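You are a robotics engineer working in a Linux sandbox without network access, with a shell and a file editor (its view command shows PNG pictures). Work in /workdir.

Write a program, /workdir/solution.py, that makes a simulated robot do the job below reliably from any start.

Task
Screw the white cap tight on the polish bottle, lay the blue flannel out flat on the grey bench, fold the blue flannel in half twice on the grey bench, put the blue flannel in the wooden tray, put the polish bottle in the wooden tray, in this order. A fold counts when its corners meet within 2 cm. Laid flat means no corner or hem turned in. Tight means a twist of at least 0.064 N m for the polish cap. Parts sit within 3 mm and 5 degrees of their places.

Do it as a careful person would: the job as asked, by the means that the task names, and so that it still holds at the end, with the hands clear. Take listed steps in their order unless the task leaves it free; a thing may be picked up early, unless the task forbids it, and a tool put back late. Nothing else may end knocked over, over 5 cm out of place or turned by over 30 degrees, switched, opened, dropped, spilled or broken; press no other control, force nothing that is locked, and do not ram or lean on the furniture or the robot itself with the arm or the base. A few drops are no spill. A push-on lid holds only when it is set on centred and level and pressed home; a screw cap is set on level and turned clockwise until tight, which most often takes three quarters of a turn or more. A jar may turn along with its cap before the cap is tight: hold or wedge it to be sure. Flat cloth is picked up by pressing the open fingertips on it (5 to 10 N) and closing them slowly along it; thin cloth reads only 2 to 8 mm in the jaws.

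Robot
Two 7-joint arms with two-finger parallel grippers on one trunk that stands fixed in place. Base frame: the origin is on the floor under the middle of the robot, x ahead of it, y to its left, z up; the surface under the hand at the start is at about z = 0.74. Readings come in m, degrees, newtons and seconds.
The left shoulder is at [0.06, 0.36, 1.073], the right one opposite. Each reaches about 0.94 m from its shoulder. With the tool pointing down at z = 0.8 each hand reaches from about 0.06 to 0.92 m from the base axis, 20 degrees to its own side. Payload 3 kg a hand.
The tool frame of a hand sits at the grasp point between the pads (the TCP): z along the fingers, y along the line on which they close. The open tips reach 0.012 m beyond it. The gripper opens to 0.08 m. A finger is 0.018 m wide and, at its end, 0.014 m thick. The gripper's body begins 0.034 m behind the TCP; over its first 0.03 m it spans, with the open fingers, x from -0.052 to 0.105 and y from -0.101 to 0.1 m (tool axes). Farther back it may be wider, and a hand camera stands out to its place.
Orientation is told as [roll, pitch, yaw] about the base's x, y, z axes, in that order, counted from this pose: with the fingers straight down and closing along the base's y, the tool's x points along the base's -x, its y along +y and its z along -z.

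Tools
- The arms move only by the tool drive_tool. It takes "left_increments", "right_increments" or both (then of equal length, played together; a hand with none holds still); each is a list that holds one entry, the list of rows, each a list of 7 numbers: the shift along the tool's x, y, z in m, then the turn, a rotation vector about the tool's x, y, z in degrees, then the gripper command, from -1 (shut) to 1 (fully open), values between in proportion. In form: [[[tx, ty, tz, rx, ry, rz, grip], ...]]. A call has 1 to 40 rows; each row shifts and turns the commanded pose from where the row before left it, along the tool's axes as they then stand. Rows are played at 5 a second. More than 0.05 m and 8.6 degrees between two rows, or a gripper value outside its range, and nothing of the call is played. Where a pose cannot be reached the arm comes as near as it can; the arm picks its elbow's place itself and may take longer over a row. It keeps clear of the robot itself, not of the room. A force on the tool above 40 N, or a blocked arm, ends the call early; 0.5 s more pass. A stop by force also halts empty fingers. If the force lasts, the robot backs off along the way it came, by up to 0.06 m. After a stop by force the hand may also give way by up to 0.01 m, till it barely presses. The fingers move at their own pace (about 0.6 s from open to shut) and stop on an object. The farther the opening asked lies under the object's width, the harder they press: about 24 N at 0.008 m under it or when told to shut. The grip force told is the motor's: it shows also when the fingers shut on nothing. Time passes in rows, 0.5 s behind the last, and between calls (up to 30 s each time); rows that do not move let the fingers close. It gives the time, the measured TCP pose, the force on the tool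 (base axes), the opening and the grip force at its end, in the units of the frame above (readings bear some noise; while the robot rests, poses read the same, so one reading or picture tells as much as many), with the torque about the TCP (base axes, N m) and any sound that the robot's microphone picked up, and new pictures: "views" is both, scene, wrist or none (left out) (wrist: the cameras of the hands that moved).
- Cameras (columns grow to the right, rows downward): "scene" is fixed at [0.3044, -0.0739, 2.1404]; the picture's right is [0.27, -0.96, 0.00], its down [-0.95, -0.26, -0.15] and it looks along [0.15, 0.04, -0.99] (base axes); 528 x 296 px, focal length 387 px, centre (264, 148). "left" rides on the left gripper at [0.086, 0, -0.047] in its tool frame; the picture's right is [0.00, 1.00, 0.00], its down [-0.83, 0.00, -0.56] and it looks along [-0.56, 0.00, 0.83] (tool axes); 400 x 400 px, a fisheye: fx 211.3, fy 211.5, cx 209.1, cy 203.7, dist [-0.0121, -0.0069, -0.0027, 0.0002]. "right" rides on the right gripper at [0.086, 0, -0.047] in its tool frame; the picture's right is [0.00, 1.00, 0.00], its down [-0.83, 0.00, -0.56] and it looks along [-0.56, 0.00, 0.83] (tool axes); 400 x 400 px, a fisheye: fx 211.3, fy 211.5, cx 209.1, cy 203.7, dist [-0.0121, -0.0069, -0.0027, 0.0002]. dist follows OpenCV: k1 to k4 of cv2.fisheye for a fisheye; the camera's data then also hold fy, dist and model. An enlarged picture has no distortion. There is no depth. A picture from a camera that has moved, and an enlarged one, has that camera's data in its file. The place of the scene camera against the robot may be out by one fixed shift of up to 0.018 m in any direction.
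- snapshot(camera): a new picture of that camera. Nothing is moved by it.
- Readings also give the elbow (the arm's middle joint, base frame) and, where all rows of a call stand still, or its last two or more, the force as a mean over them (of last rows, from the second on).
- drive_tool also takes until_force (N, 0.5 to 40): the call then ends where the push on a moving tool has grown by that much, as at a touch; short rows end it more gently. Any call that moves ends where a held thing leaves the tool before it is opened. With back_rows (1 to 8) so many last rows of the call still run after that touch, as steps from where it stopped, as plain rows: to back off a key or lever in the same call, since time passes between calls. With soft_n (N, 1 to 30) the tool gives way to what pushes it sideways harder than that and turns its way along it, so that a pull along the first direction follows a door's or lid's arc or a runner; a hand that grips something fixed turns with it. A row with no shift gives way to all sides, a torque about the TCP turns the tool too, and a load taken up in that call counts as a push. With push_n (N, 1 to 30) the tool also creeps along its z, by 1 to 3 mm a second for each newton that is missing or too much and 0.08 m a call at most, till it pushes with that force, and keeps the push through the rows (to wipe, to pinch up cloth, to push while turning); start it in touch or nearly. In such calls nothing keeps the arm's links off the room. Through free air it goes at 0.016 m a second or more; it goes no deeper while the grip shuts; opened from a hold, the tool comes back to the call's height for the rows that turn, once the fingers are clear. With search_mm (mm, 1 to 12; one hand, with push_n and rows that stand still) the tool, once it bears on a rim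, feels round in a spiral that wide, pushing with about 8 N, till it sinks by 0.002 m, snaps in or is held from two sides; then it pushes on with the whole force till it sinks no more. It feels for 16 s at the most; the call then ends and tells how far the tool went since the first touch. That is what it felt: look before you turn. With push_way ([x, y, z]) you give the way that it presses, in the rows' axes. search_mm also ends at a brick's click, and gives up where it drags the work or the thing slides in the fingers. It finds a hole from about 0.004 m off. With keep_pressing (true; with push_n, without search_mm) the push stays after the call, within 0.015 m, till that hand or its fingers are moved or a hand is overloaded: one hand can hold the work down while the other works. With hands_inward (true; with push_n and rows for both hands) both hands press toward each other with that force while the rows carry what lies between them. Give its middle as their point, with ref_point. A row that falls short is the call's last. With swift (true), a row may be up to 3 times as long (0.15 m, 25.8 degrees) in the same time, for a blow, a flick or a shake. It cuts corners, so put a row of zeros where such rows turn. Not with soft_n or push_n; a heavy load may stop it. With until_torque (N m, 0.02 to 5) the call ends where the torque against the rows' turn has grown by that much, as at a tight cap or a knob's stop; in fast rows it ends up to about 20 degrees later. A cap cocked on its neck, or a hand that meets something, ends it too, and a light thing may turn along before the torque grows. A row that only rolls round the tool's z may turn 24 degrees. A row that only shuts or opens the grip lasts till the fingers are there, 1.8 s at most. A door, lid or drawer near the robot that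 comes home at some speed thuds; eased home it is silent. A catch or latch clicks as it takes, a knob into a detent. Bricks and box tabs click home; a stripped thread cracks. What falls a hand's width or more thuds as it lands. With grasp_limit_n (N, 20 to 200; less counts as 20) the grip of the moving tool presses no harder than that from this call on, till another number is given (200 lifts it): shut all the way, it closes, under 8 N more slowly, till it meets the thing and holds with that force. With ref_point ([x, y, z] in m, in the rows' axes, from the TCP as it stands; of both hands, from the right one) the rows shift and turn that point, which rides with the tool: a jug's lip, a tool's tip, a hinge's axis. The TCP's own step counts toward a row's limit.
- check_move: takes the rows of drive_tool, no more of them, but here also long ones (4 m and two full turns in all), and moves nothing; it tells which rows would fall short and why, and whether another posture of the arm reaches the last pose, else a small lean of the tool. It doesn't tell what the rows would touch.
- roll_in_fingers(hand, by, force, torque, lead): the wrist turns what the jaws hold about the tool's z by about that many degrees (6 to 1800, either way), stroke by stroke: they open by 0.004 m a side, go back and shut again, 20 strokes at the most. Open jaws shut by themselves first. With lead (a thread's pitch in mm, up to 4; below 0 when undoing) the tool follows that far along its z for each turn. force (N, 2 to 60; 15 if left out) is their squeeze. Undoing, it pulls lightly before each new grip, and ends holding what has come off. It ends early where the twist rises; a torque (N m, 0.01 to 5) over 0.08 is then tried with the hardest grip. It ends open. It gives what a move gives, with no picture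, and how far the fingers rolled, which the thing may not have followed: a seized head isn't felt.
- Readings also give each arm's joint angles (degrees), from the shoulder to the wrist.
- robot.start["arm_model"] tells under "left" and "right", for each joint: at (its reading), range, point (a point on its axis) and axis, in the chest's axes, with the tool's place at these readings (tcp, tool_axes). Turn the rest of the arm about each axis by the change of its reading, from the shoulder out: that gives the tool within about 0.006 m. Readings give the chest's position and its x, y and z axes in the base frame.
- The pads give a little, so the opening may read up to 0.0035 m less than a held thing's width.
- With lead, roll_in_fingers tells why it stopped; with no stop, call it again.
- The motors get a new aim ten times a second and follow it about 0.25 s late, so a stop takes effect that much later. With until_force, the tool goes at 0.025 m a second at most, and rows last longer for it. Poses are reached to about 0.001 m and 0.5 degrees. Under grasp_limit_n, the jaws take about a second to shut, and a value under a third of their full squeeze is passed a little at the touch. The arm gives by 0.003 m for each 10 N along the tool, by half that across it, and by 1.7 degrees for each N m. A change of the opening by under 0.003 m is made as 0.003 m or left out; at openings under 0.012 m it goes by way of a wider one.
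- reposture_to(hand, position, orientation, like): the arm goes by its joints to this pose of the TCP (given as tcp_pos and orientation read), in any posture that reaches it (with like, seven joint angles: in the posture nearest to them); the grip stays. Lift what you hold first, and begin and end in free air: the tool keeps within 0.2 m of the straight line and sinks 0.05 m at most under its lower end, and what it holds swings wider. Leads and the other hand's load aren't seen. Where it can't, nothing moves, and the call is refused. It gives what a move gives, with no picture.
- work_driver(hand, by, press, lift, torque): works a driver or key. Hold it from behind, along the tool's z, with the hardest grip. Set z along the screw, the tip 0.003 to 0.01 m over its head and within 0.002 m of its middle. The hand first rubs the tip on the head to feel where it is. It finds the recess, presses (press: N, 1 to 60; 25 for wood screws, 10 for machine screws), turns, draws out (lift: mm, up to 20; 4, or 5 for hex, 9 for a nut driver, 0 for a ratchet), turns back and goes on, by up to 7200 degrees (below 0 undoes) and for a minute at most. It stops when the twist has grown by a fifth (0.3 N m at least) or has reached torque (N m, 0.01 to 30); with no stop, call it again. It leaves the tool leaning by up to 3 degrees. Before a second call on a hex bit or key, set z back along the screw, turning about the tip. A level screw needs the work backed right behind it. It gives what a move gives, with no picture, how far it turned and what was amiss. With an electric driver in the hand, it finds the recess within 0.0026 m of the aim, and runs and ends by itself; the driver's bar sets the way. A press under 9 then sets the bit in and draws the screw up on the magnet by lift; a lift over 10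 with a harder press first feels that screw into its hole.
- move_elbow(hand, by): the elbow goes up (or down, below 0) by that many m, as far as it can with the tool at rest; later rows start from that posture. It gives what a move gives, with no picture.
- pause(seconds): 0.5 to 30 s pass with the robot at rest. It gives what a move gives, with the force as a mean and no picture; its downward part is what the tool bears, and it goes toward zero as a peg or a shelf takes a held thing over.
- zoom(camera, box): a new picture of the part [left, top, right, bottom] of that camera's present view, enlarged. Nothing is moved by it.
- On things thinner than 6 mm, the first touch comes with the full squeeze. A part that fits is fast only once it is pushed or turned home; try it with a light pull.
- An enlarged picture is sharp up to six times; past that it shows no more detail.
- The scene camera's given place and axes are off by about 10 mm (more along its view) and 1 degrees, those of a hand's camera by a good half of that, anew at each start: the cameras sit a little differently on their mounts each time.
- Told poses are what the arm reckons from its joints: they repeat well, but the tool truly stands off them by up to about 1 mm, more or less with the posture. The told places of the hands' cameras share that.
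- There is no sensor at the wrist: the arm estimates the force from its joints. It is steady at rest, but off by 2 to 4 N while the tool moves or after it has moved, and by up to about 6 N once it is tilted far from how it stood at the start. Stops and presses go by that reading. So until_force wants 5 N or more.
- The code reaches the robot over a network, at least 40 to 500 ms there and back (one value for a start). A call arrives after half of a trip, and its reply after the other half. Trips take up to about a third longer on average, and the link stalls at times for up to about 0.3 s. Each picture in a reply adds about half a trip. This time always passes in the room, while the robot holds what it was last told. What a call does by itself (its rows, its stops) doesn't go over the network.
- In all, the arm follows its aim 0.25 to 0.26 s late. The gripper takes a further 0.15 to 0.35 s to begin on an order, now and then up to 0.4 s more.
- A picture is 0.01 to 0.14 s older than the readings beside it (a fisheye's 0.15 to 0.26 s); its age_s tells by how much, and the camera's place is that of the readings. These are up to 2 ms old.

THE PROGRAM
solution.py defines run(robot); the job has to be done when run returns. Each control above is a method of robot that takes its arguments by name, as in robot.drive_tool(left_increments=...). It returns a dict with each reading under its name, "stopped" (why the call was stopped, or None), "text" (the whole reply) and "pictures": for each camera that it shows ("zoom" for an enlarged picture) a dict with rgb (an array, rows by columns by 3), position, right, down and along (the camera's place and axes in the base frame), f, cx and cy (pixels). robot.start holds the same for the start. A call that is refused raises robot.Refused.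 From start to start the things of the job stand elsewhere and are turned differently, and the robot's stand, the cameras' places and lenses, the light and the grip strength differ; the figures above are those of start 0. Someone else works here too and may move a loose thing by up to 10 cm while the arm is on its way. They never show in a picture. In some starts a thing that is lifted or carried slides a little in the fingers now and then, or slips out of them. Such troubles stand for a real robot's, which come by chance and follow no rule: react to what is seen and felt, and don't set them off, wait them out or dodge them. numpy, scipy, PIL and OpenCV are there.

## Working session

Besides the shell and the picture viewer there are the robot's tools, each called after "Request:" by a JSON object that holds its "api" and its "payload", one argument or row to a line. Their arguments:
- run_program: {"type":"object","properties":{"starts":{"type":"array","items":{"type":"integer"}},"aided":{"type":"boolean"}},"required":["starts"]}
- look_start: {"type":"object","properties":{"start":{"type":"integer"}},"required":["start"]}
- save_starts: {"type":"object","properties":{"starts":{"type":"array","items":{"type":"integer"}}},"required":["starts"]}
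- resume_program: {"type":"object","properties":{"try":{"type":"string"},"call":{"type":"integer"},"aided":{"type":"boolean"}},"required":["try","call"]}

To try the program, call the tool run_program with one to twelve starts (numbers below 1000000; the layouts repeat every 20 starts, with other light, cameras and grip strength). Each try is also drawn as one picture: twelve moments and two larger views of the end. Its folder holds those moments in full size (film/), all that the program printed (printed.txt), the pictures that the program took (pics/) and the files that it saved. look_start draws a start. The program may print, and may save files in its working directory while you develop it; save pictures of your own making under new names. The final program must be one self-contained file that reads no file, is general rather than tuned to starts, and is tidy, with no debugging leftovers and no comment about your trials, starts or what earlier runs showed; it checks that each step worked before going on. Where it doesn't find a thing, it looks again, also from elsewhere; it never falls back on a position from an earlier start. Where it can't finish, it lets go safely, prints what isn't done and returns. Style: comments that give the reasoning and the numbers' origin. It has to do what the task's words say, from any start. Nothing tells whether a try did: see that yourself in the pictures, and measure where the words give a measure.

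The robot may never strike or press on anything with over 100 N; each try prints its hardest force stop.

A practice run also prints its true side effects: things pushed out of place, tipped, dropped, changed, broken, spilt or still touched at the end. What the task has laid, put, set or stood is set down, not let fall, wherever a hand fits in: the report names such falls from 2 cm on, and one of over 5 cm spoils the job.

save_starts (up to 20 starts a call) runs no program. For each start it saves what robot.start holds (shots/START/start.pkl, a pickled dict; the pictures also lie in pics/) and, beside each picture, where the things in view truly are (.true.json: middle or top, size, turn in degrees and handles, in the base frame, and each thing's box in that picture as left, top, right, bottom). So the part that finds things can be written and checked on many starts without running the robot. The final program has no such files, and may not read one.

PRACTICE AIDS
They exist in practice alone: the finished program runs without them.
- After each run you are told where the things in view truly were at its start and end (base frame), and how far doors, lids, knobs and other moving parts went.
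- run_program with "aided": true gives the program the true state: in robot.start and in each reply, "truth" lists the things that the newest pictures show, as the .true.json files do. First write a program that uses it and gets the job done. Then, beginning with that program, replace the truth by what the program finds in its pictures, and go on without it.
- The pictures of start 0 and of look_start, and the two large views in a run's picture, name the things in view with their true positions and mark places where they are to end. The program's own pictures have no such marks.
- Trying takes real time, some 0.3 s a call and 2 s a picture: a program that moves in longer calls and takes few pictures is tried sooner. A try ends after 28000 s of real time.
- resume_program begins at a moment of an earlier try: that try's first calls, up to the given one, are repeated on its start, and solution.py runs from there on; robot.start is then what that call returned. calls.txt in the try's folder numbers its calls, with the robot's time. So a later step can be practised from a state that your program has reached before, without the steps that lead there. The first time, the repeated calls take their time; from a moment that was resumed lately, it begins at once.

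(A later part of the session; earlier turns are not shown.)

View /workdir/dev/m.png

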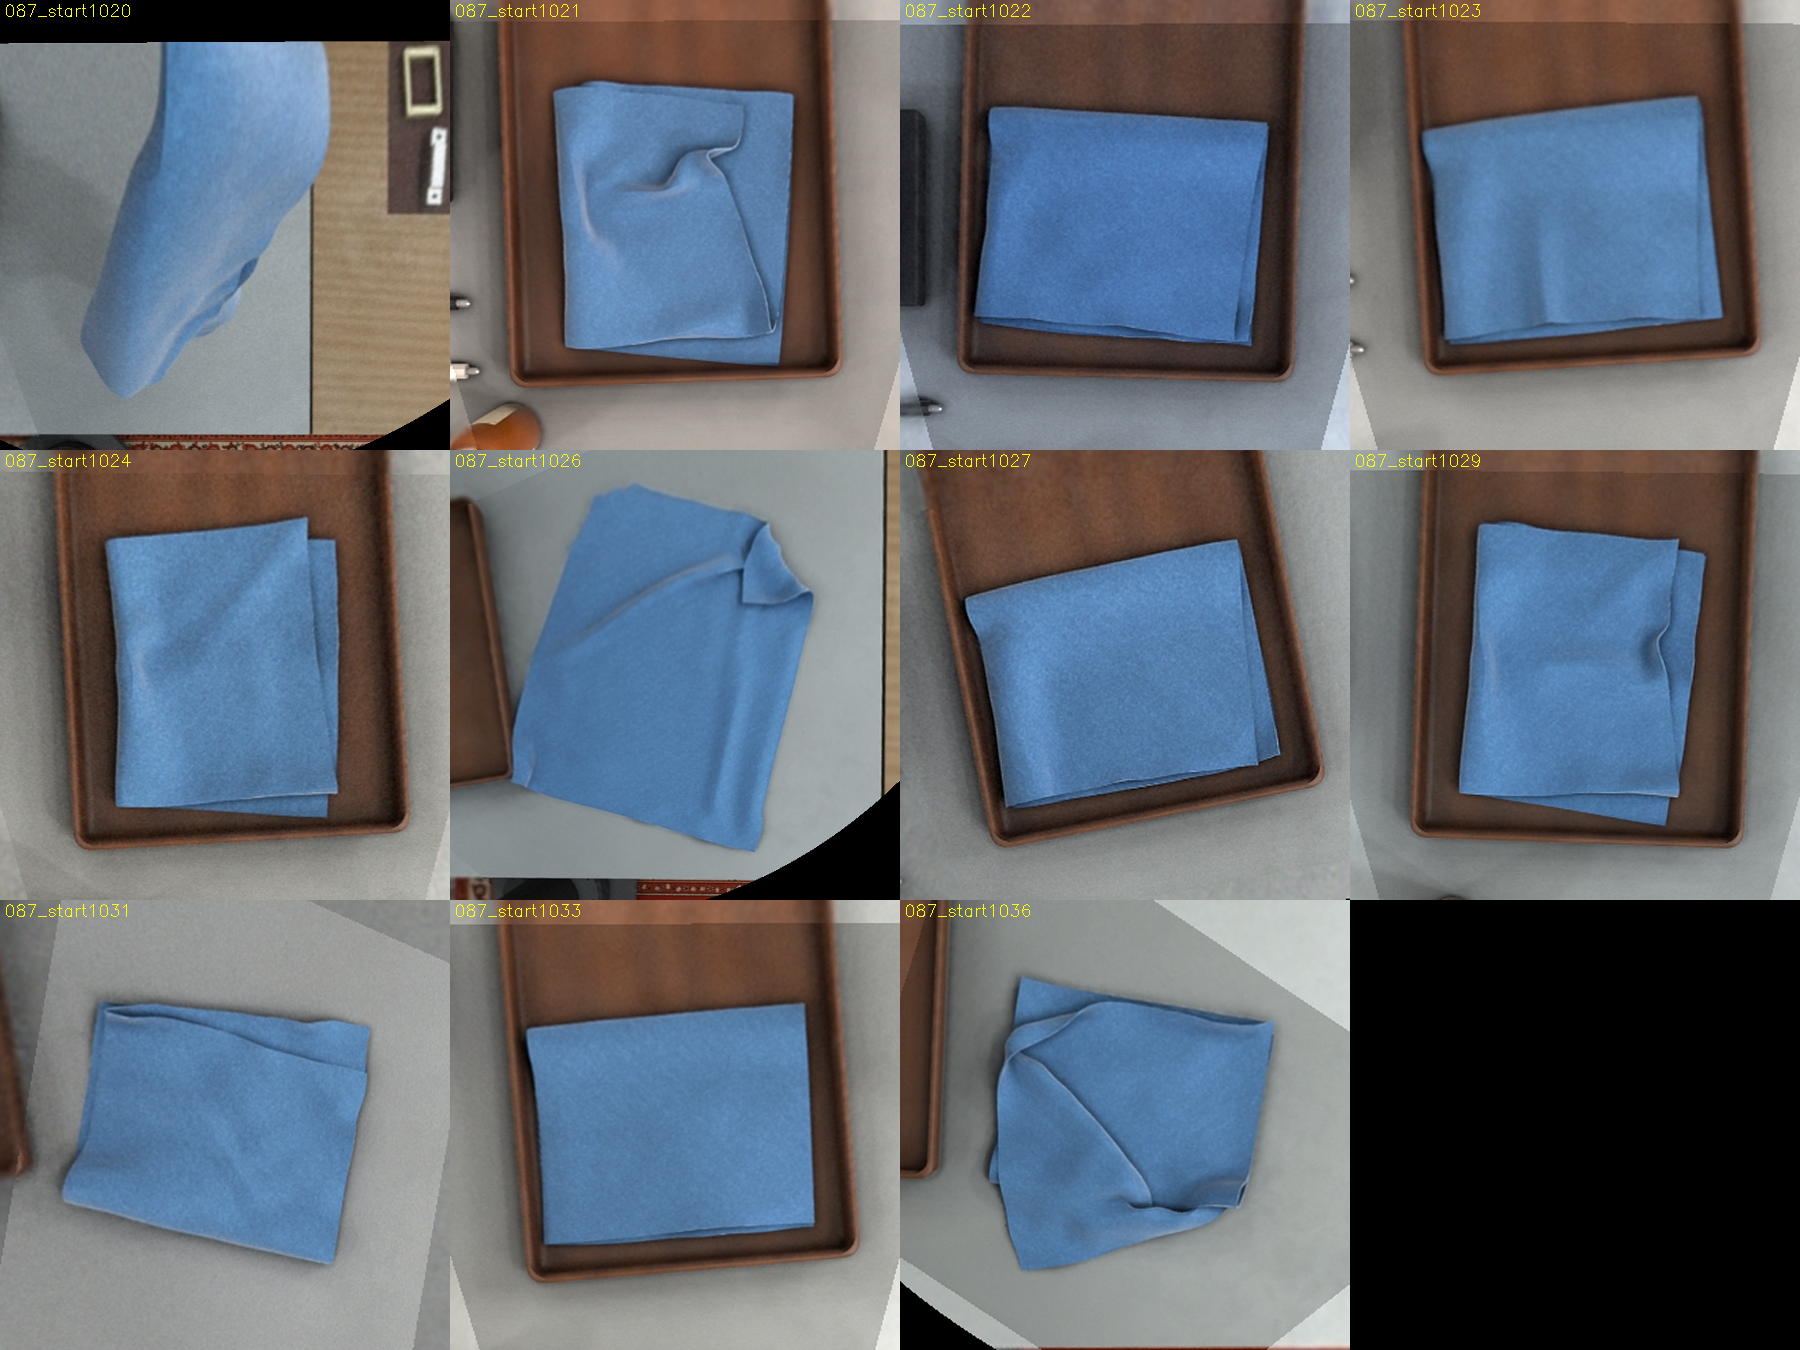

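```bash
cd /workdir; ls; ls dev src; wc -l src/*.py; cat dev/mk.sh; cat dev/exp087.py; cat dev/hook.py; cat dev/exp_full.py
```

```text
dev
pics
runs
shots
solution.py
src
start0
dev:
acc.py
ba.py
box.py
cal.py
cl.py
cor.py
end.py
exp.py
exp029.py
exp030.py
exp034.py
exp040.py
exp043.py
exp044.py
exp048.py
exp078.py
exp081.py
exp082.py
exp086.py
exp087.py
exp_cap.py
exp_fold_conv.py
exp_full.py
exp_mid1.py
f2.py
flat9.py
fr.py
fs.py
fs2.py
fs3.py
hook.py
keeps.py
lay.py
lib0.py
lib1.py
lib2.py
lk.py
looks.pkl
looks.py
looks_all.py
m.png
m2.png
mar.py
mar2.py
mk.sh
mock.py
mont.py
names.py
ov.py
ov0.png
ov1.png
pair.py
par.py
pm.py
sh.py
site0.py
src.py
src_031
src_033
src_034
src_040
src_053
src_060
src_061
src_076
src_080
src_085
st.py
t1.py
t10.py
t11.py
t12.py
t13.py
t14.py
t15.py
t2.py
t20.py
t21.py
t22.py
t23.py
t24.py
t25.py
t26.py
t3.py
t4.py
t5.py
t6.py
t7.py
t8.py
t9.py
tr.py
var.py
vis.py
wm.py

src:
a_motion.py
b_vision.py
c_eyes.py
d_cloth.py
e_bottle.py
f_job.py
  235 src/a_motion.py
  409 src/b_vision.py
  100 src/c_eyes.py
  698 src/d_cloth.py
  338 src/e_bottle.py
   29 src/f_job.py
 1809 total
cd /workdir; cat src/*.py dev/hook.py dev/box.py dev/exp.py > solution.py; python3 -c "import ast;ast.parse(open('solution.py').read())"
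python3 dev/names.py solution.py
def free_corner(F,sheet):
    way,ahead=(sg*heading(c+wrap(4*(bearing(sheet.ahead)-c))/4) for sg,c in ((-1,F.creases[1]),(1,F.creases[0])))
    return max(sheet.corners,key=lambda p:p@(way-ahead)),way,ahead
def glance(F,sheet,tag):
    arms=F.arms; c,way,ahead=free_corner(F,sheet); d=unit(ahead-way)
    yaw=unwrapped(bearing(d),bearing(outward(RIGHT,c))+45)
    arms.must({RIGHT:[(moved(arms.pose[RIGHT],z=0.9),0.08),pose(c+0.03*d,0.87,yaw)]},look=True,turn=8.4)
    keep('glance',F.eyes.enlarged(RIGHT,F.eyes.picture(RIGHT),c+0.02*d,0.05),F.eyes.white[RIGHT],c,way,ahead,tag)
def overbend(F,sheet,a=0.013,w=(0.030,0.016,0.034),side=0.014):
    arms=F.arms; c,way,ahead=free_corner(F,sheet)
    yaw=bearing(outward(RIGHT,c))+45; yaw+=wrap(2*(bearing(ahead)-yaw))/2
    q=pose(c-(a+w[0]/2)*way+side*ahead,0.86,yaw)
    arms.must({RIGHT:[(moved(arms.pose[RIGHT],z=CLEAR),w[0]),q]},look=True,turn=8.4)
    c2=F.square_corner(RIGHT,c,-way,ahead)
    F.press(RIGHT,moved(q,c2-c,z=0.775))
    F.stroke(RIGHT,np.zeros(2),w[1],5)
    F.stroke(RIGHT,np.zeros(2),w[2],5)
    arms.must({RIGHT:[moved(arms.pose[RIGHT],z=0.86)]},look=True); cloth('bent')
_tray=Flannel.into_tray
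def _into(F,sheet):
    try:
        glance(F,sheet,'fold'); overbend(F,sheet)
    except Failed as e: print('# trouble (bend)',e)
    return _tray(F,Sheet(F.look()))
Flannel.into_tray=_into
ORDER=[1020,1021,1022,1023,1024,1026,1027,1028,1029,1031,1033,1036]
_k=ORDER.index(START) if START in ORDER else 0
V.update(hands=1+_k%2,limit=36*60)
V.update([dict(F=1,tspan=0.036,ttilt=5,lead=0.09),dict(F=0,tspan=0.048,lead=0.109)][_k//2%2]); print('# variant',V['hands'],V['F'])
_run=run
def run(robot):
    try: _run(Spy(robot))
    except SystemExit: print('FAILED time limit')

import time as _time, pickle as _pickle, os as _os, sys as _sys
_T0=_time.time(); _L=[]; _D=[]; TRUTH={}
def print(*a):
    _L.append(" ".join(str(x) for x in a)); open("log.txt","w").write("\n".join(_L)+"\n")
def _r(v,n=3): return np.round(np.asarray(v,float),n).tolist()
def _see(r):
    for t in r.get('truth') or []: TRUTH[t['name']]=t
def cloth(tag=''):
    f=TRUTH.get('blue flannel')
    if not f: return None
    C=np.array(f['own_corners'])
    print('S',tag,C.tolist(),f['lies_open'],f['top_z'],'sides',[round(float(np.linalg.norm(C[i]-C[(i+1)%4])),3) for i in range(4)]); return C
def things(tag):
    c,b=TRUTH.get('polish cap'),TRUTH.get('polish bottle')
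    if c and b: print('T',tag,'cap',c['centre'],c['tilt'],'bot',b['centre'],b['tilt'],'rel',(c['yaw']-b['yaw'])%360)
def keep(tag,*things):
    _D.append((tag,things,dict(TRUTH))); _pickle.dump(_D,open('keep.pkl','wb'))
class Spy:
    def __init__(s,robot): s.r=robot; s.start=robot.start; s.Refused=robot.Refused; s.n=0; s.t=robot.start.get('time_s',0); _see(robot.start)
    def __getattr__(s,name):
        def call(**kw):
            if _time.time()-_T0>V.get('limit',1e9) and s.n>0: raise SystemExit('time limit')
            t0=_time.time(); r=getattr(s.r,name)(**kw); s.n+=1; _see(r)
            for k,p in (r.get('pictures') or {}).items(): cv2.imwrite('c%03d_%s.jpg'%(s.n,k),p['rgb'][:,:,::-1],[1,92])
            f=_sys._getframe(1)
            while f.f_code.co_name in('go','must','can','note'): f=f.f_back
            tag='%d %s:%s'%(s.n,f.f_code.co_name,f.f_lineno)
            ex=' | '.join(l for l in r['text'].split('\n') if not l.startswith(('left_','right_','chest','time_s','left joints','right joints','stopped','stops so far')))
            if name=='check_move': print(tag,'check',ex[:200])
            elif 'time_s' in r and 'left_tcp_pos' in r:
                hs=[h for h in HANDS if h+'_increments' in kw or kw.get('hand')==h] or HANDS
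                print(tag,'t%.0f+%.1f(%.0f)'%(r['time_s'],r['time_s']-s.t,_time.time()-t0),*['%s%s%s w%.1f F%s q%s'%(h[0],_r(r[h+'_tcp_pos']),np.round(r[h+'_orientation']).astype(int).tolist(),1000*r[h+'_width'],np.round(r[h+'_contact_force']).astype(int).tolist(),np.round(r[h+'_joint angles']).astype(int).tolist()) for h in hs],(r['stopped'] or '')[:110],ex[:220]); s.t=r['time_s']
            return r
        return call
import re as _re
START=int((_re.findall(r"start(\d+)",_os.getcwd()) or [0])[-1])
def RUN(): return int(_re.findall(r"(\d+)_start",_os.getcwd())[-1]) if '_start' in _os.getcwd() else int(_os.environ.get('N',48))
V=dict(span=0.044,over=-0.005,tilt=3,inset=0.08,zrel=0.775,inward=-0.001,short=0.004,wipe=0.768,w0=0.178,w1=0.178,F=1,tspan=0.04,ttilt=5,tpush=8,lead=0.09,hands=1,inset2=0.045,sinset=0.022,short2=0.006,wipe2=0.763,pitch=0)
_run=run
def run(robot): _run(Spy(robot))
```

```bash
cd /workdir; cat src/d_cloth.py | sed -n 1,420p
```

```text
# ---------------------------------------------------------------- the flannel

SHORT, LONG = 0.314, 0.392      # the flannel's sides
INSET = 0.029                   # from a corner's tip to the middle of a pinch: both fingertips lie on the cloth
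SPAN = 0.034                    # opening for that pinch
HELD = 0.0015                   # two plies read 0.002 or more, empty jaws 0.001 or less


class Flannel:
    def __init__(self, arms, eyes, site):
        self.arms, self.eyes, self.site = arms, eyes, site
        self.middle, self.radius = np.array([site.front + 0.23, site.left - 0.2]), 0.2
        self.laid_by = []       # where the hands last let go of it after it had hung
        self.creases = [0.0, -90.0]       # the bearings of the folds, as seen from the flannel's middle
        self.cramped = 0

    def look(self, yaw=None, aside=0.0, hand=RIGHT):
        """The flannel's outline, seen from above."""
        for _ in range(4):
            self.picture = picture = self.eyes.survey(hand, self.middle, self.radius, yaw, aside)
            white = self.eyes.white[hand]
            rough = flannel_outline(Plan([picture], self.middle, 0.4, grain=0.002), white)
            if rough is None:
                raise Failed("the flannel is not to be seen")
            middle, radius = cv2.minEnclosingCircle(rough.astype("f4"))
            whole = open_view(picture, on_bench(middle + (rough - middle) * 1.06)).all()
            self.middle, self.radius = np.array(middle), radius + 0.02
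            if whole:
                break
        sharp = self.eyes.enlarged(hand, picture, self.middle, self.radius)
        self.plan = Plan([picture, sharp], self.middle, self.radius + 0.02)
        outline = flannel_outline(self.plan, white)
        keep('look', self.plan.rgb.astype('u1'), self.plan.origin, outline)  # DEV
        return outline

    def close_look(self, hand, xy, z=BENCH + 0.002):
        """The outline round a place in the hand's present picture."""
        plan = Plan([self.eyes.picture(hand)], xy, 0.1, z)
        outline = flannel_outline(plan, self.eyes.white[hand])
        keep('near', plan.rgb.astype('u1'), plan.origin, outline)  # DEV
        if outline is None:
            raise Failed("the flannel is not where it was")
        return outline

    def corner_near(self, hand, tip, within=0.06):
        near = [c for c in holds_on(self.close_look(hand, tip), tip) if np.linalg.norm(c.tip - tip) < within]
        return min(near, key=lambda c: c.flaw + np.linalg.norm(c.tip - tip) / 0.015, default=None)

    def press(self, hand, q, lowest=BENCH + TIPS - 0.004):
        """Sets the fingertips down on what lies under pose q."""
        arms = self.arms
        start = max(q[2], lowest + 0.014)
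        arms.must({hand: [moved(q, z=start + 0.02), moved(q, z=start)]})
        arms.go({hand: [moved(q, z=lowest)]}, step=0.002, until_force=5)

    def stroke(self, hand, by, opening, push):
        """Opens or shuts the jaws slowly while the tips press on the cloth and the hand moves `by`."""
        here, before = self.arms.pose[hand], self.arms.opening[hand]
        count = max(4, int(abs(opening - before) / 0.004))
        path = [(moved(here, by * k / count), before + (opening - before) * k / count) for k in range(count + 1)]
        return self.arms.go({hand: [None] + path}, push_n=push)

    def pinch(self, hand, corner, yaw):
        """Pinches up the cloth at a corner. The hand moves inward by half the opening as it
        shuts, so that the rest of the cloth stays where it is. True if the jaws hold it."""
        arms = self.arms
        q = pose(corner.tip + INSET * corner.way, 0.76, yaw)
        arms.must({hand: [(moved(q, z=0.82), SPAN)]})
        self.press(hand, q)
        self.stroke(hand, corner.way * SPAN / 2, 0.0, 7)
        return arms.go({hand: [moved(arms.pose[hand], up=0.025)]}) and arms.width[hand] > HELD

    def way_over(self, hand, corner, twist, wound):
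        yaw = within_wrist(hand, corner.tip, unwrapped(bearing(corner.way), wound) + twist, 18)
        above = pose(corner.tip + INSET * corner.way, HOVER, yaw)
        here = self.arms.pose[hand]
        return [(moved(here, z=max(here[2], HOVER)), SPAN), moved(above, z=max(HOVER, min(here[2], 0.95))), above]

    def take(self, hand, corner, twists, wound):
        """Tries to pinch a corner with each twist in turn, looking closely before each try. A twist
        is the hand's yaw less the bearing of the corner's bisector, which is counted from near
        `wound`. Cloth buckles more readily one way than the other. Returns the twist that took."""
        for twist in twists:
            path = self.way_over(hand, corner, twist, wound)
            if not self.arms.can({hand: path}):
                continue
            self.arms.must({hand: path[:2]})
            self.arms.unwind(hand)
            self.arms.must({hand: path[2:]}, look=True)
            corner = self.corner_near(hand, corner.tip)
            if corner is None:
                return None
            print('take', hand, twist, _r(corner.tip), _r(corner.way), corner.flaw); cloth()  # DEV
            yaw = self.way_over(hand, corner, twist, wound)[-1][3]
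            if self.pinch(hand, corner, yaw):
                return yaw - unwrapped(bearing(corner.way), wound)
        return None

    def unpinch(self, hand, twist):
        """Sets a pinch down and undoes it: the opening fingertips spread the cloth out again."""
        arms = self.arms
        way = heading(arms.pose[hand][3] - twist)
        # coming down inward turns the dangling tip outward, so that it isn't tucked under
        here = moved(arms.pose[hand], way * 0.02, z=BENCH + TIPS + 0.004)
        arms.must({hand: [here]}, step=0.005)
        arms.go({hand: [moved(here, z=BENCH + TIPS - 0.004)]}, step=0.002, until_force=5)
        self.stroke(hand, -way * (SPAN / 2 + 0.026), SPAN, 5)
        arms.must({hand: [moved(arms.pose[hand], up=0.04)]})

    def check_held(self, hands=HANDS):
        if min(self.arms.width[h] for h in hands) < HELD:
            raise Failed("the flannel has slipped from a hand")

    def let_go(self):
        """Lays whatever part of the flannel is still held down along its place, and opens."""
        arms, site = self.arms, self.site
        holding = [h for h in HANDS if arms.opening[h] < 0.002 and arms.width[h] > HELD]
        empty = [h for h in HANDS if h not in holding and arms.pose[h][2] < 0.95]
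        if empty:
            arms.go({h: [(moved(arms.pose[h], (0, 0.02 * SIDE[h]), up=0.04), 0.04)] for h in empty})
        if len(holding) == 1:
            arms.park(OTHER[holding[0]])
        if any(arms.pose[h][2] > 0.87 for h in holding):
            middle = np.mean([arms.pose[h][:2] for h in holding], 0)
            by = np.array([site.front + 0.42, site.left - 0.17]) - middle
            by *= next((k for k in np.linspace(1, 0.1, 10) if all(
                reaching(h, moved(arms.pose[h], k * by, z=0.78, lean=(0, 0)), 20) is not None for h in holding)), 0)
            arms.go({h: [moved(arms.pose[h], 0.25 * by, z=min(arms.pose[h][2], 1.0)),
                         moved(arms.pose[h], by, z=0.79, lean=(0, 0))] for h in holding}, step=0.03)
            self.middle, self.radius = middle + by / 2, 0.3
            self.laid_by = [arms.pose[h][:2] for h in holding]
        if holding:
            arms.go({h: [moved(arms.pose[h], z=min(arms.pose[h][2], 0.785))] for h in holding}, step=0.02)
            arms.go({h: [(None, 0.04)] * 3 + [moved(arms.pose[h], (0, 0.02 * SIDE[h]), z=CLEAR)] for h in holding})

    def push_aside(self):
        """Slides the heap away from the tray, to lay bare what its edge covers."""
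        sheet = Sheet(self.look())
        self.slide(sheet, np.array([sheet.middle[0], max(sheet.middle[1] - 0.08, self.site.left - 0.32)]), 0)

    def choose_pair(self, outline, tried, brought):
        """Two places for the left and the right hand, with a hem between them that has the cloth
        on its near or right side. What hung lowest is a true corner, and the hem that hangs from
        a true corner leads to the next one, so that each round comes nearer to a good pair.
        `brought` is the last pair's places if the left one has just been brought into reach."""
        holds = holds_on(outline, SHOULDER[LEFT][:2])
        if area(outline) > 0.7 * SHORT * LONG and not brought:
            sheet = Sheet(outline)
            return [min(holds, key=lambda c: np.linalg.norm(c.tip - sheet.corners[k])) for k in (0, 3)]

        def cost(pair):
            a, b = pair
            chord, askew = np.linalg.norm(a.tip - b.tip), wrap(bearing(b.tip - a.tip) + 90)
            hem = (a.index - b.index) % len(outline) * 0.001
            far = np.linalg.norm(a.tip - SHOULDER[LEFT][:2])
            if brought:
                place = np.linalg.norm(a.tip - brought[0]) / 0.01 + min(np.linalg.norm(b.tip - brought[1]) / 0.03, 3)
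            elif self.laid_by:
                place = a.tip[0] / 0.05 + far / 0.15 + 10 * (a.tip[0] > self.laid_by[0][0] - 0.09)
            else:
                place = far / 0.06
            failed = sum(np.linalg.norm(c.tip - tip) < 0.02 for c in pair for tip in tried)
            # one free hem runs straight and is as long as a side
            return (1.5 * a.flaw + b.flaw + 8 * (1 - chord / hem) + max(0, 0.26 - hem, hem - 0.41) / 0.05 + place
                    + 2 * failed + max(0, askew - 90, -askew) / 40 + 100 * (not -60 < askew < 160)
                    + 1000 * max(0, 0.14 - chord))

        return min(((a, b) for a in holds for b in holds if a.index != b.index), key=cost)

    def bring_near(self, corner, other):
        """The right hand drags a corner to where the left one reaches it, and no farther to the
        right than the other corner. Returns its new place."""
        arms, site = self.arms, self.site
        twist = self.take(RIGHT, corner, (90, 0, 90), bearing(outward(RIGHT, corner.tip)))
        if twist is None:
            raise Failed("a corner of the flannel cannot be pinched")
        here = arms.pose[RIGHT]
        goal = np.array([site.front + 0.09, site.left - 0.04])
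        for xy in np.linspace(here[:2], goal, 20):
            if np.linalg.norm(xy - SHOULDER[LEFT][:2]) < 0.73 and xy[1] > other.tip[1] - 0.05:
                break
        arms.must({RIGHT: [moved(here, z=0.79), pose(xy, 0.79, here[3])]}, step=0.03)
        self.unpinch(RIGHT, twist)
        return xy - INSET * heading(here[3] - twist)

    def take_pair(self, a, b):
        """The left hand pinches corner a and the right one b. Returns their twists."""
        arms = self.arms
        askew = wrap(bearing(b.tip - a.tip) + 90)
        twist = self.take(RIGHT, b, (0, -90, 0), askew + 135)
        if twist is None:
            raise Failed("a corner of the flannel cannot be pinched")
        # neighbouring corners buckle crosswise to each other
        twists = (-90, 0, -90) if twist > -45 else (0, -90, 0)
        here = arms.pose[RIGHT]
        xy, radius = here[:2], max(np.linalg.norm(here[:2] - a.tip), 0.24)
        # the right hand swings round corner a till its arm leaves room for the left one
        for shift in (0, 0.04, 0.04, 0.05, 0.06, 0.06, 0.06, 0.06, 0.06):
            aside = unit(unit(xy - a.tip) + [0, -1.5])
            xy = xy + shift * aside
            xy = a.tip + unit(xy - a.tip) * min(np.linalg.norm(xy - a.tip), radius + 0.02)
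            arms.must({RIGHT: [pose(xy, 0.80, within_wrist(RIGHT, xy, here[3], 40), -30 * aside)]}, step=0.025)
            path = self.way_over(LEFT, a, twists[0], askew - 135)
            if arms.can({LEFT: path + [moved(path[-1], 0.03 * a.way + 0.015 * aside, z=0.76)]}):
                break
        twists = {RIGHT: twist, LEFT: self.take(LEFT, a, twists, askew - 135)}
        if twists[LEFT] is None:
            arms.park(LEFT)
            arms.must({RIGHT: [moved(here, z=0.79)]}, step=0.025)
            self.unpinch(RIGHT, twist)
            raise Failed("a corner of the flannel cannot be pinched")
        return twists

    def off_the_shoulder(self):
        """How far to the left the flannel must hang so that, close to the trunk, the left hand passes the right shoulder."""
        return max(0, -0.17 - self.site.left) if self.site.front < 0.3 else 0

    def hang_and_lay(self, twists):
        """Hangs the flannel out taut before the bench, and draws it on over the front edge, which
        combs it flat."""
        arms, site = self.arms, self.site
        # Up and round until the hands stand side by side, leaning apart so that the arms keep clear.
        start = dict(arms.pose)
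        middle, gap = (start[LEFT] + start[RIGHT])[:2] / 2, (start[LEFT] - start[RIGHT])[:2]
        yaw = {h: -135 * SIDE[h] + twists[h] for h in HANDS}
        aside = self.off_the_shoulder()
        hang = np.array([max(site.front - 0.02, 0.25), site.left - SHORT / 2 + aside])
        paths = {h: [] for h in HANDS}
        for share, z, lean in [(0, 0.82, 15), (0.15, 0.95, 22), (0.55, 1.08, 22), (1, 1.13, 10)]:
            across = heading(bearing(gap) + min(1, 1.6 * share) * wrap(90 - bearing(gap)))
            apart = np.linalg.norm(gap) + share * max(0, 0.23 - np.linalg.norm(gap))
            for h in HANDS:
                paths[h].append(pose(middle + share * (hang - middle) + SIDE[h] * across * apart / 2, z,
                                     start[h][3] + share * (yaw[h] - start[h][3]),
                                     -SIDE[h] * unit(across + [0, 1.5]) * (lean if share or h == LEFT else 28)))
        arms.must(paths, step=0.035)
        arms.go({RIGHT: [moved(arms.pose[RIGHT], (0, arms.pose[LEFT][1] - 0.345 - arms.pose[RIGHT][1]))]},
                step=0.004, until_force=6)
        self.check_held()
        apart = arms.pose[LEFT][1] - arms.pose[RIGHT][1] - 0.004
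        depth = LONG if apart < 0.295 else SHORT
        print('apart', apart, arms.width)  # DEV
        y = {LEFT: site.left - 0.035, RIGHT: site.left - 0.035 - apart}
        end = site.front + 0.02 + depth - 0.035
        while reaching(LEFT, pose((end + 0.015, y[LEFT]), 0.755, 0), 17) is None:
            end -= 0.005
        x = hang[0]
        way = [(x, aside, BENCH + depth - 0.03), (x, aside, BENCH + depth - 0.14), (x + 0.08, 0, BENCH + depth - 0.21),
               (end - 0.04, 0, 0.788), (end, 0, 0.777)]
        # close to the trunk the fingers point back, or the elbows would have to fold too far
        paths = {h: [pose((x, y[h] + by), z, yaw[h], (-np.clip((0.35 - x) * 220, 0, 22), 0)) for x, by, z in way]
                 for h in HANDS}
        lean = reaching(LEFT, pose((end + 0.015, y[LEFT]), 0.755, 0), 17)[4:]
        paths[LEFT][-2:] = [moved(q, lean=lean) for q in paths[LEFT][-2:]]
        arms.must(paths, step=0.03)
        self.middle, self.radius = np.array([end - depth / 2 + 0.03, (y[LEFT] + y[RIGHT]) / 2]), 0.27
        self.laid_by = [arms.pose[h][:2] for h in HANDS]
        for hand in HANDS:
            self.unpinch(hand, twists[hand])

    def drag(self, start, by, opening=0.0, push=5):
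        """Drags the cloth under the right hand's fingertips. Open, they stand apart across the way."""
        arms = self.arms
        yaw = bearing(outward(RIGHT, start)) if opening == 0 else wrap(2 * bearing(by)) / 2
        leans = [reaching(RIGHT, pose(xy, BENCH + TIPS, yaw), 35, heading(yaw) if opening else None) for xy in (start, start + by)]
        if any(lean is None for lean in leans):
            raise Failed("a part of the flannel is out of reach")
        q = pose(start, 0.768, yaw, max((r[4:] for r in leans), key=np.linalg.norm))
        arms.must({RIGHT: [(moved(arms.pose[RIGHT], z=max(arms.pose[RIGHT][2], CLEAR)), opening), moved(q, z=CLEAR)]}, turn=8.4)
        self.press(RIGHT, q)
        arms.go({RIGHT: [None, moved(arms.pose[RIGHT], by)]}, step=0.008 if opening else 0.005, push_n=push)
        arms.must({RIGHT: [moved(arms.pose[RIGHT], z=HOVER)]})

    def draw_off_tray(self, outline, corner):
        """Drags the cloth next to a corner to the right, till a pinch there would clear the tray's rim."""
        tray = self.site.tray
        inner = outline + 0.012 * leftward((np.roll(outline, -5, 0) - np.roll(outline, 5, 0)).T / 0.01).T
        inner = inner[tray.outside(inner) > 0.025]
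        if len(inner) == 0:
            raise Failed("the flannel lies in the tray too soon")
        over = tray.local(corner.tip + INSET * corner.way)[1] + TRAY[1] / 2
        self.drag(inner[np.linalg.norm(inner - corner.tip, axis=1).argmin()], -min(over + 0.07, 0.15) * tray.across)

    def draw_out(self, sheet):
        """Pulls out a wrinkle by the corner that lies farthest short of its place."""
        sides = np.roll(sheet.corners, -1, 0) - sheet.corners
        missing = np.maximum([SHORT, LONG, SHORT, LONG] - np.linalg.norm(sides, axis=1), 0)
        stretched = sides * (missing / np.linalg.norm(sides, axis=1))[:, None]
        out = np.array([unit(corner - sheet.middle) for corner in sheet.corners])
        pulls = np.roll(stretched, 1, 0) - stretched + sheet.gaps[:, None] * out
        k = np.argmax(np.linalg.norm(pulls, axis=1) * [0.5, 0.5, 1, 1])
        start = sheet.corners[k] - (0.016 + sheet.gaps[k]) * out[k]
        self.drag(start, 1.2 * pulls[k])

    def draw_on(self, outline, by):
        """Slides the flannel farther onto the bench by its far hem, with the fingers clear of the tray."""
        far = outline[outline[:, 0] > outline[:, 0].max() - 0.04]
        y = min(far[:, 1].mean(), self.site.left - 0.06)
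        start = edge_along(outline, np.array([self.site.front + 0.02, y]), np.array([1.0, 0])) - [0.022, 0]
        self.drag(start, np.array([by, 0]), 0.08 * (np.ptp(far[:, 1]) > 0.15), 7)
        self.laid_by = [xy + [by, 0] for xy in self.laid_by]

    def spread(self, tries=18):
        """Lays the flannel flat with its long sides pointing away. Returns it as a Sheet."""
        front = self.site.front
        mended, tried, brought, drawn = 0, [], None, False
        for _ in range(tries):
            outline = self.look()
            cloth('look')  # DEV
            sheet = Sheet(outline)
            print('# sheet', _r([sheet.length, sheet.width, sheet.dent]), _r(sheet.gaps), _r(sheet.points, 0), _r(sheet.corners))  # DEV
            # a corner that has only slid inward keeps its point; one that is turned in is cut off straight
            tucked = np.any((sheet.gaps > 0.011) & (sheet.points > 148)) or sheet.gaps.max() > 0.03
            slack = np.array([LONG - sheet.length, SHORT - sheet.width])
            whole = not tucked and -0.012 < slack.min() and slack.max() < 0.035 and sheet.dent < 0.015
            overhangs = self.laid_by and not drawn and outline[:, 0].min() < front + 0.012
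            short_of = front + 0.015 + LONG - sheet.corners[2:, 0].min() if abs(slack[1]) < 0.02 else 0.06
            try:
                if overhangs and short_of > 0.008:
                    drawn = True
                    self.draw_on(outline, min(short_of + 0.005, 0.22))
                elif whole and slack.max() < 0.01 and sheet.dent < 0.01 and sheet.gaps.max() < (0.018 if mended else 0.014):
                    return sheet
                elif whole and mended < 2:
                    mended += 1
                    self.draw_out(sheet)
                else:
                    a, b = self.choose_pair(outline, tried, brought)
                    keep('pair', a.tip, b.tip)  # DEV
                    handy = in_reach(LEFT, pose(a.tip + (INSET + SPAN / 2) * a.way, 0.752, 0))
                    # the fingers of a pinch reach 0.033 m from its middle
                    crowded = [c for c in (a, b) if self.site.tray.outside(c.tip + INSET * c.way) < 0.038]
                    tried += [a.tip, b.tip]
                    if crowded:
                        self.draw_off_tray(outline, crowded[0])
                        tried = tried[:-2]
                    elif handy and (brought or a.tip[1] > b.tip[1] - 0.1):
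                        mended, brought, drawn = 0, None, False
                        self.hang_and_lay(self.take_pair(a, b))
                        tried = []
                    else:
                        brought = self.bring_near(a, b), b.tip
                        tried = tried[:-2]
            except Failed as trouble:
                print('# trouble', trouble)  # DEV
                brought = None
                self.let_go()
        raise Failed("the flannel is not laid flat")

    # ------------------------------------------------------------ folding

    def measure(self, sheet):
        """Two more looks, one from beside the last and one turned round, tell how the camera
        is tilted and turned on its mount, and so the corners' places to about a millimetre."""
        yaw = self.arms.pose[RIGHT][3]
        views = [(self.picture, sheet.corners)]
        to_body = np.sign(heading(yaw + 90) @ (SHOULDER[RIGHT][:2] + [0.45, 0] - sheet.middle))
        turned = yaw + 180 * np.sign(bearing(outward(RIGHT, sheet.middle)) + 45 - yaw)
        for yaw, aside in ((yaw, 0.17 * to_body), (turned, 0)):
            corners = Sheet(self.look(yaw, aside)).corners
            views.append((self.picture, corners))
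        error, corners, misfit = fit_mount(self.eyes.pads[RIGHT], views)
        C = cloth('flat')[:, :2]; C = C[np.argsort([(bearing(p - C.mean(0)) - 90) % 360 for p in C])]  # DEV
        keep('views', self.eyes.pads[RIGHT], views)  # DEV
        print('# mount', _r(1000 * error, 1), round(misfit, 1), _r(1000 * (corners - C), 0))  # DEV
        self.eyes.error[RIGHT] = error
        sheet.place(corners)

    def carry(self, stages, step):
        """Takes both hands through the stages, and checks that they still hold the flannel."""
        paths = {h: [reaching(h, stage[h]) for stage in stages] for h in HANDS}
        if any(q is None for path in paths.values() for q in path):
            raise Failed("the fold is out of reach")
        self.arms.must({h: [kept_over(q, 0.004 + (RIM if h == LEFT else BENCH)) for q in path]
                        for h, path in paths.items()}, step=step, turn=6, look=True)
        cloth('carry')  # DEV
        self.check_held()

    def gather(self, grasp, span):
        """Sets the hands' fingertips down, and shuts them slowly while they press on the cloth."""
        arms = self.arms
        arms.must({h: [(moved(grasp[h], up=0.04), span), moved(grasp[h], up=0.013)] for h in grasp})
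        for hand in grasp:
            arms.go({hand: [moved(grasp[hand], up=-0.004)]}, step=0.002, until_force=5)
        self.shut(grasp, 7)
        cloth('swept')  # DEV

    def shut(self, hands, push):
        """Cloth that gives way between the tips can end such a call early, so it is taken up again."""
        arms = self.arms
        for _ in range(3):
            shares = np.linspace(1, 0, 2 + int(max(arms.width[h] for h in hands) / 0.005))
            if arms.go({h: [None] + [(None, k * arms.width[h]) for k in shares] + [None] * 2 for h in hands}, push_n=push):
                break

    def fold_once(self, sheet):
        """Pinches up the middle line at both hems, lifts it till the halves hang together, and
        draws them onto the bench over its front edge, which combs both plies taut."""
        arms, site = self.arms, self.site
        near_left, near_right, far_right, far_left = sheet.corners
        ends = {LEFT: near_left + unit(far_left - near_left) * LONG / 2,
                RIGHT: near_right + unit(far_right - near_right) * LONG / 2}
        left = unit(ends[LEFT] - ends[RIGHT])

        def grasp_at(hand, xy):
            q = pose(xy - SIDE[hand] * left * 0.016, BENCH + TIPS, bearing(left) - 180 * (hand == LEFT))
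            # up to 11 degrees of lean keep the left camera over the tray's rim
            return reaching(hand, q, 11, -left) if hand == LEFT else q

        nearer = next((d for d in np.arange(0, 0.11, 0.01) if grasp_at(LEFT, ends[LEFT] - d * sheet.ahead) is not None), 0)
        if nearer:
            start = (near_left + near_right) / 2 + (nearer + 0.025) * sheet.ahead
            self.drag(start, -(nearer + 0.01) * sheet.ahead, 0.08)
            shifts = Sheet(self.look()).corners[:1:-1] - [far_left, far_right]
            print('# nearer', nearer, _r(shifts)); cloth('nearer')  # DEV
            ends = {h: ends[h] + shift for h, shift in zip(HANDS, shifts)}
            left = unit(ends[LEFT] - ends[RIGHT])
        grasp = {h: grasp_at(h, ends[h]) for h in HANDS}
```

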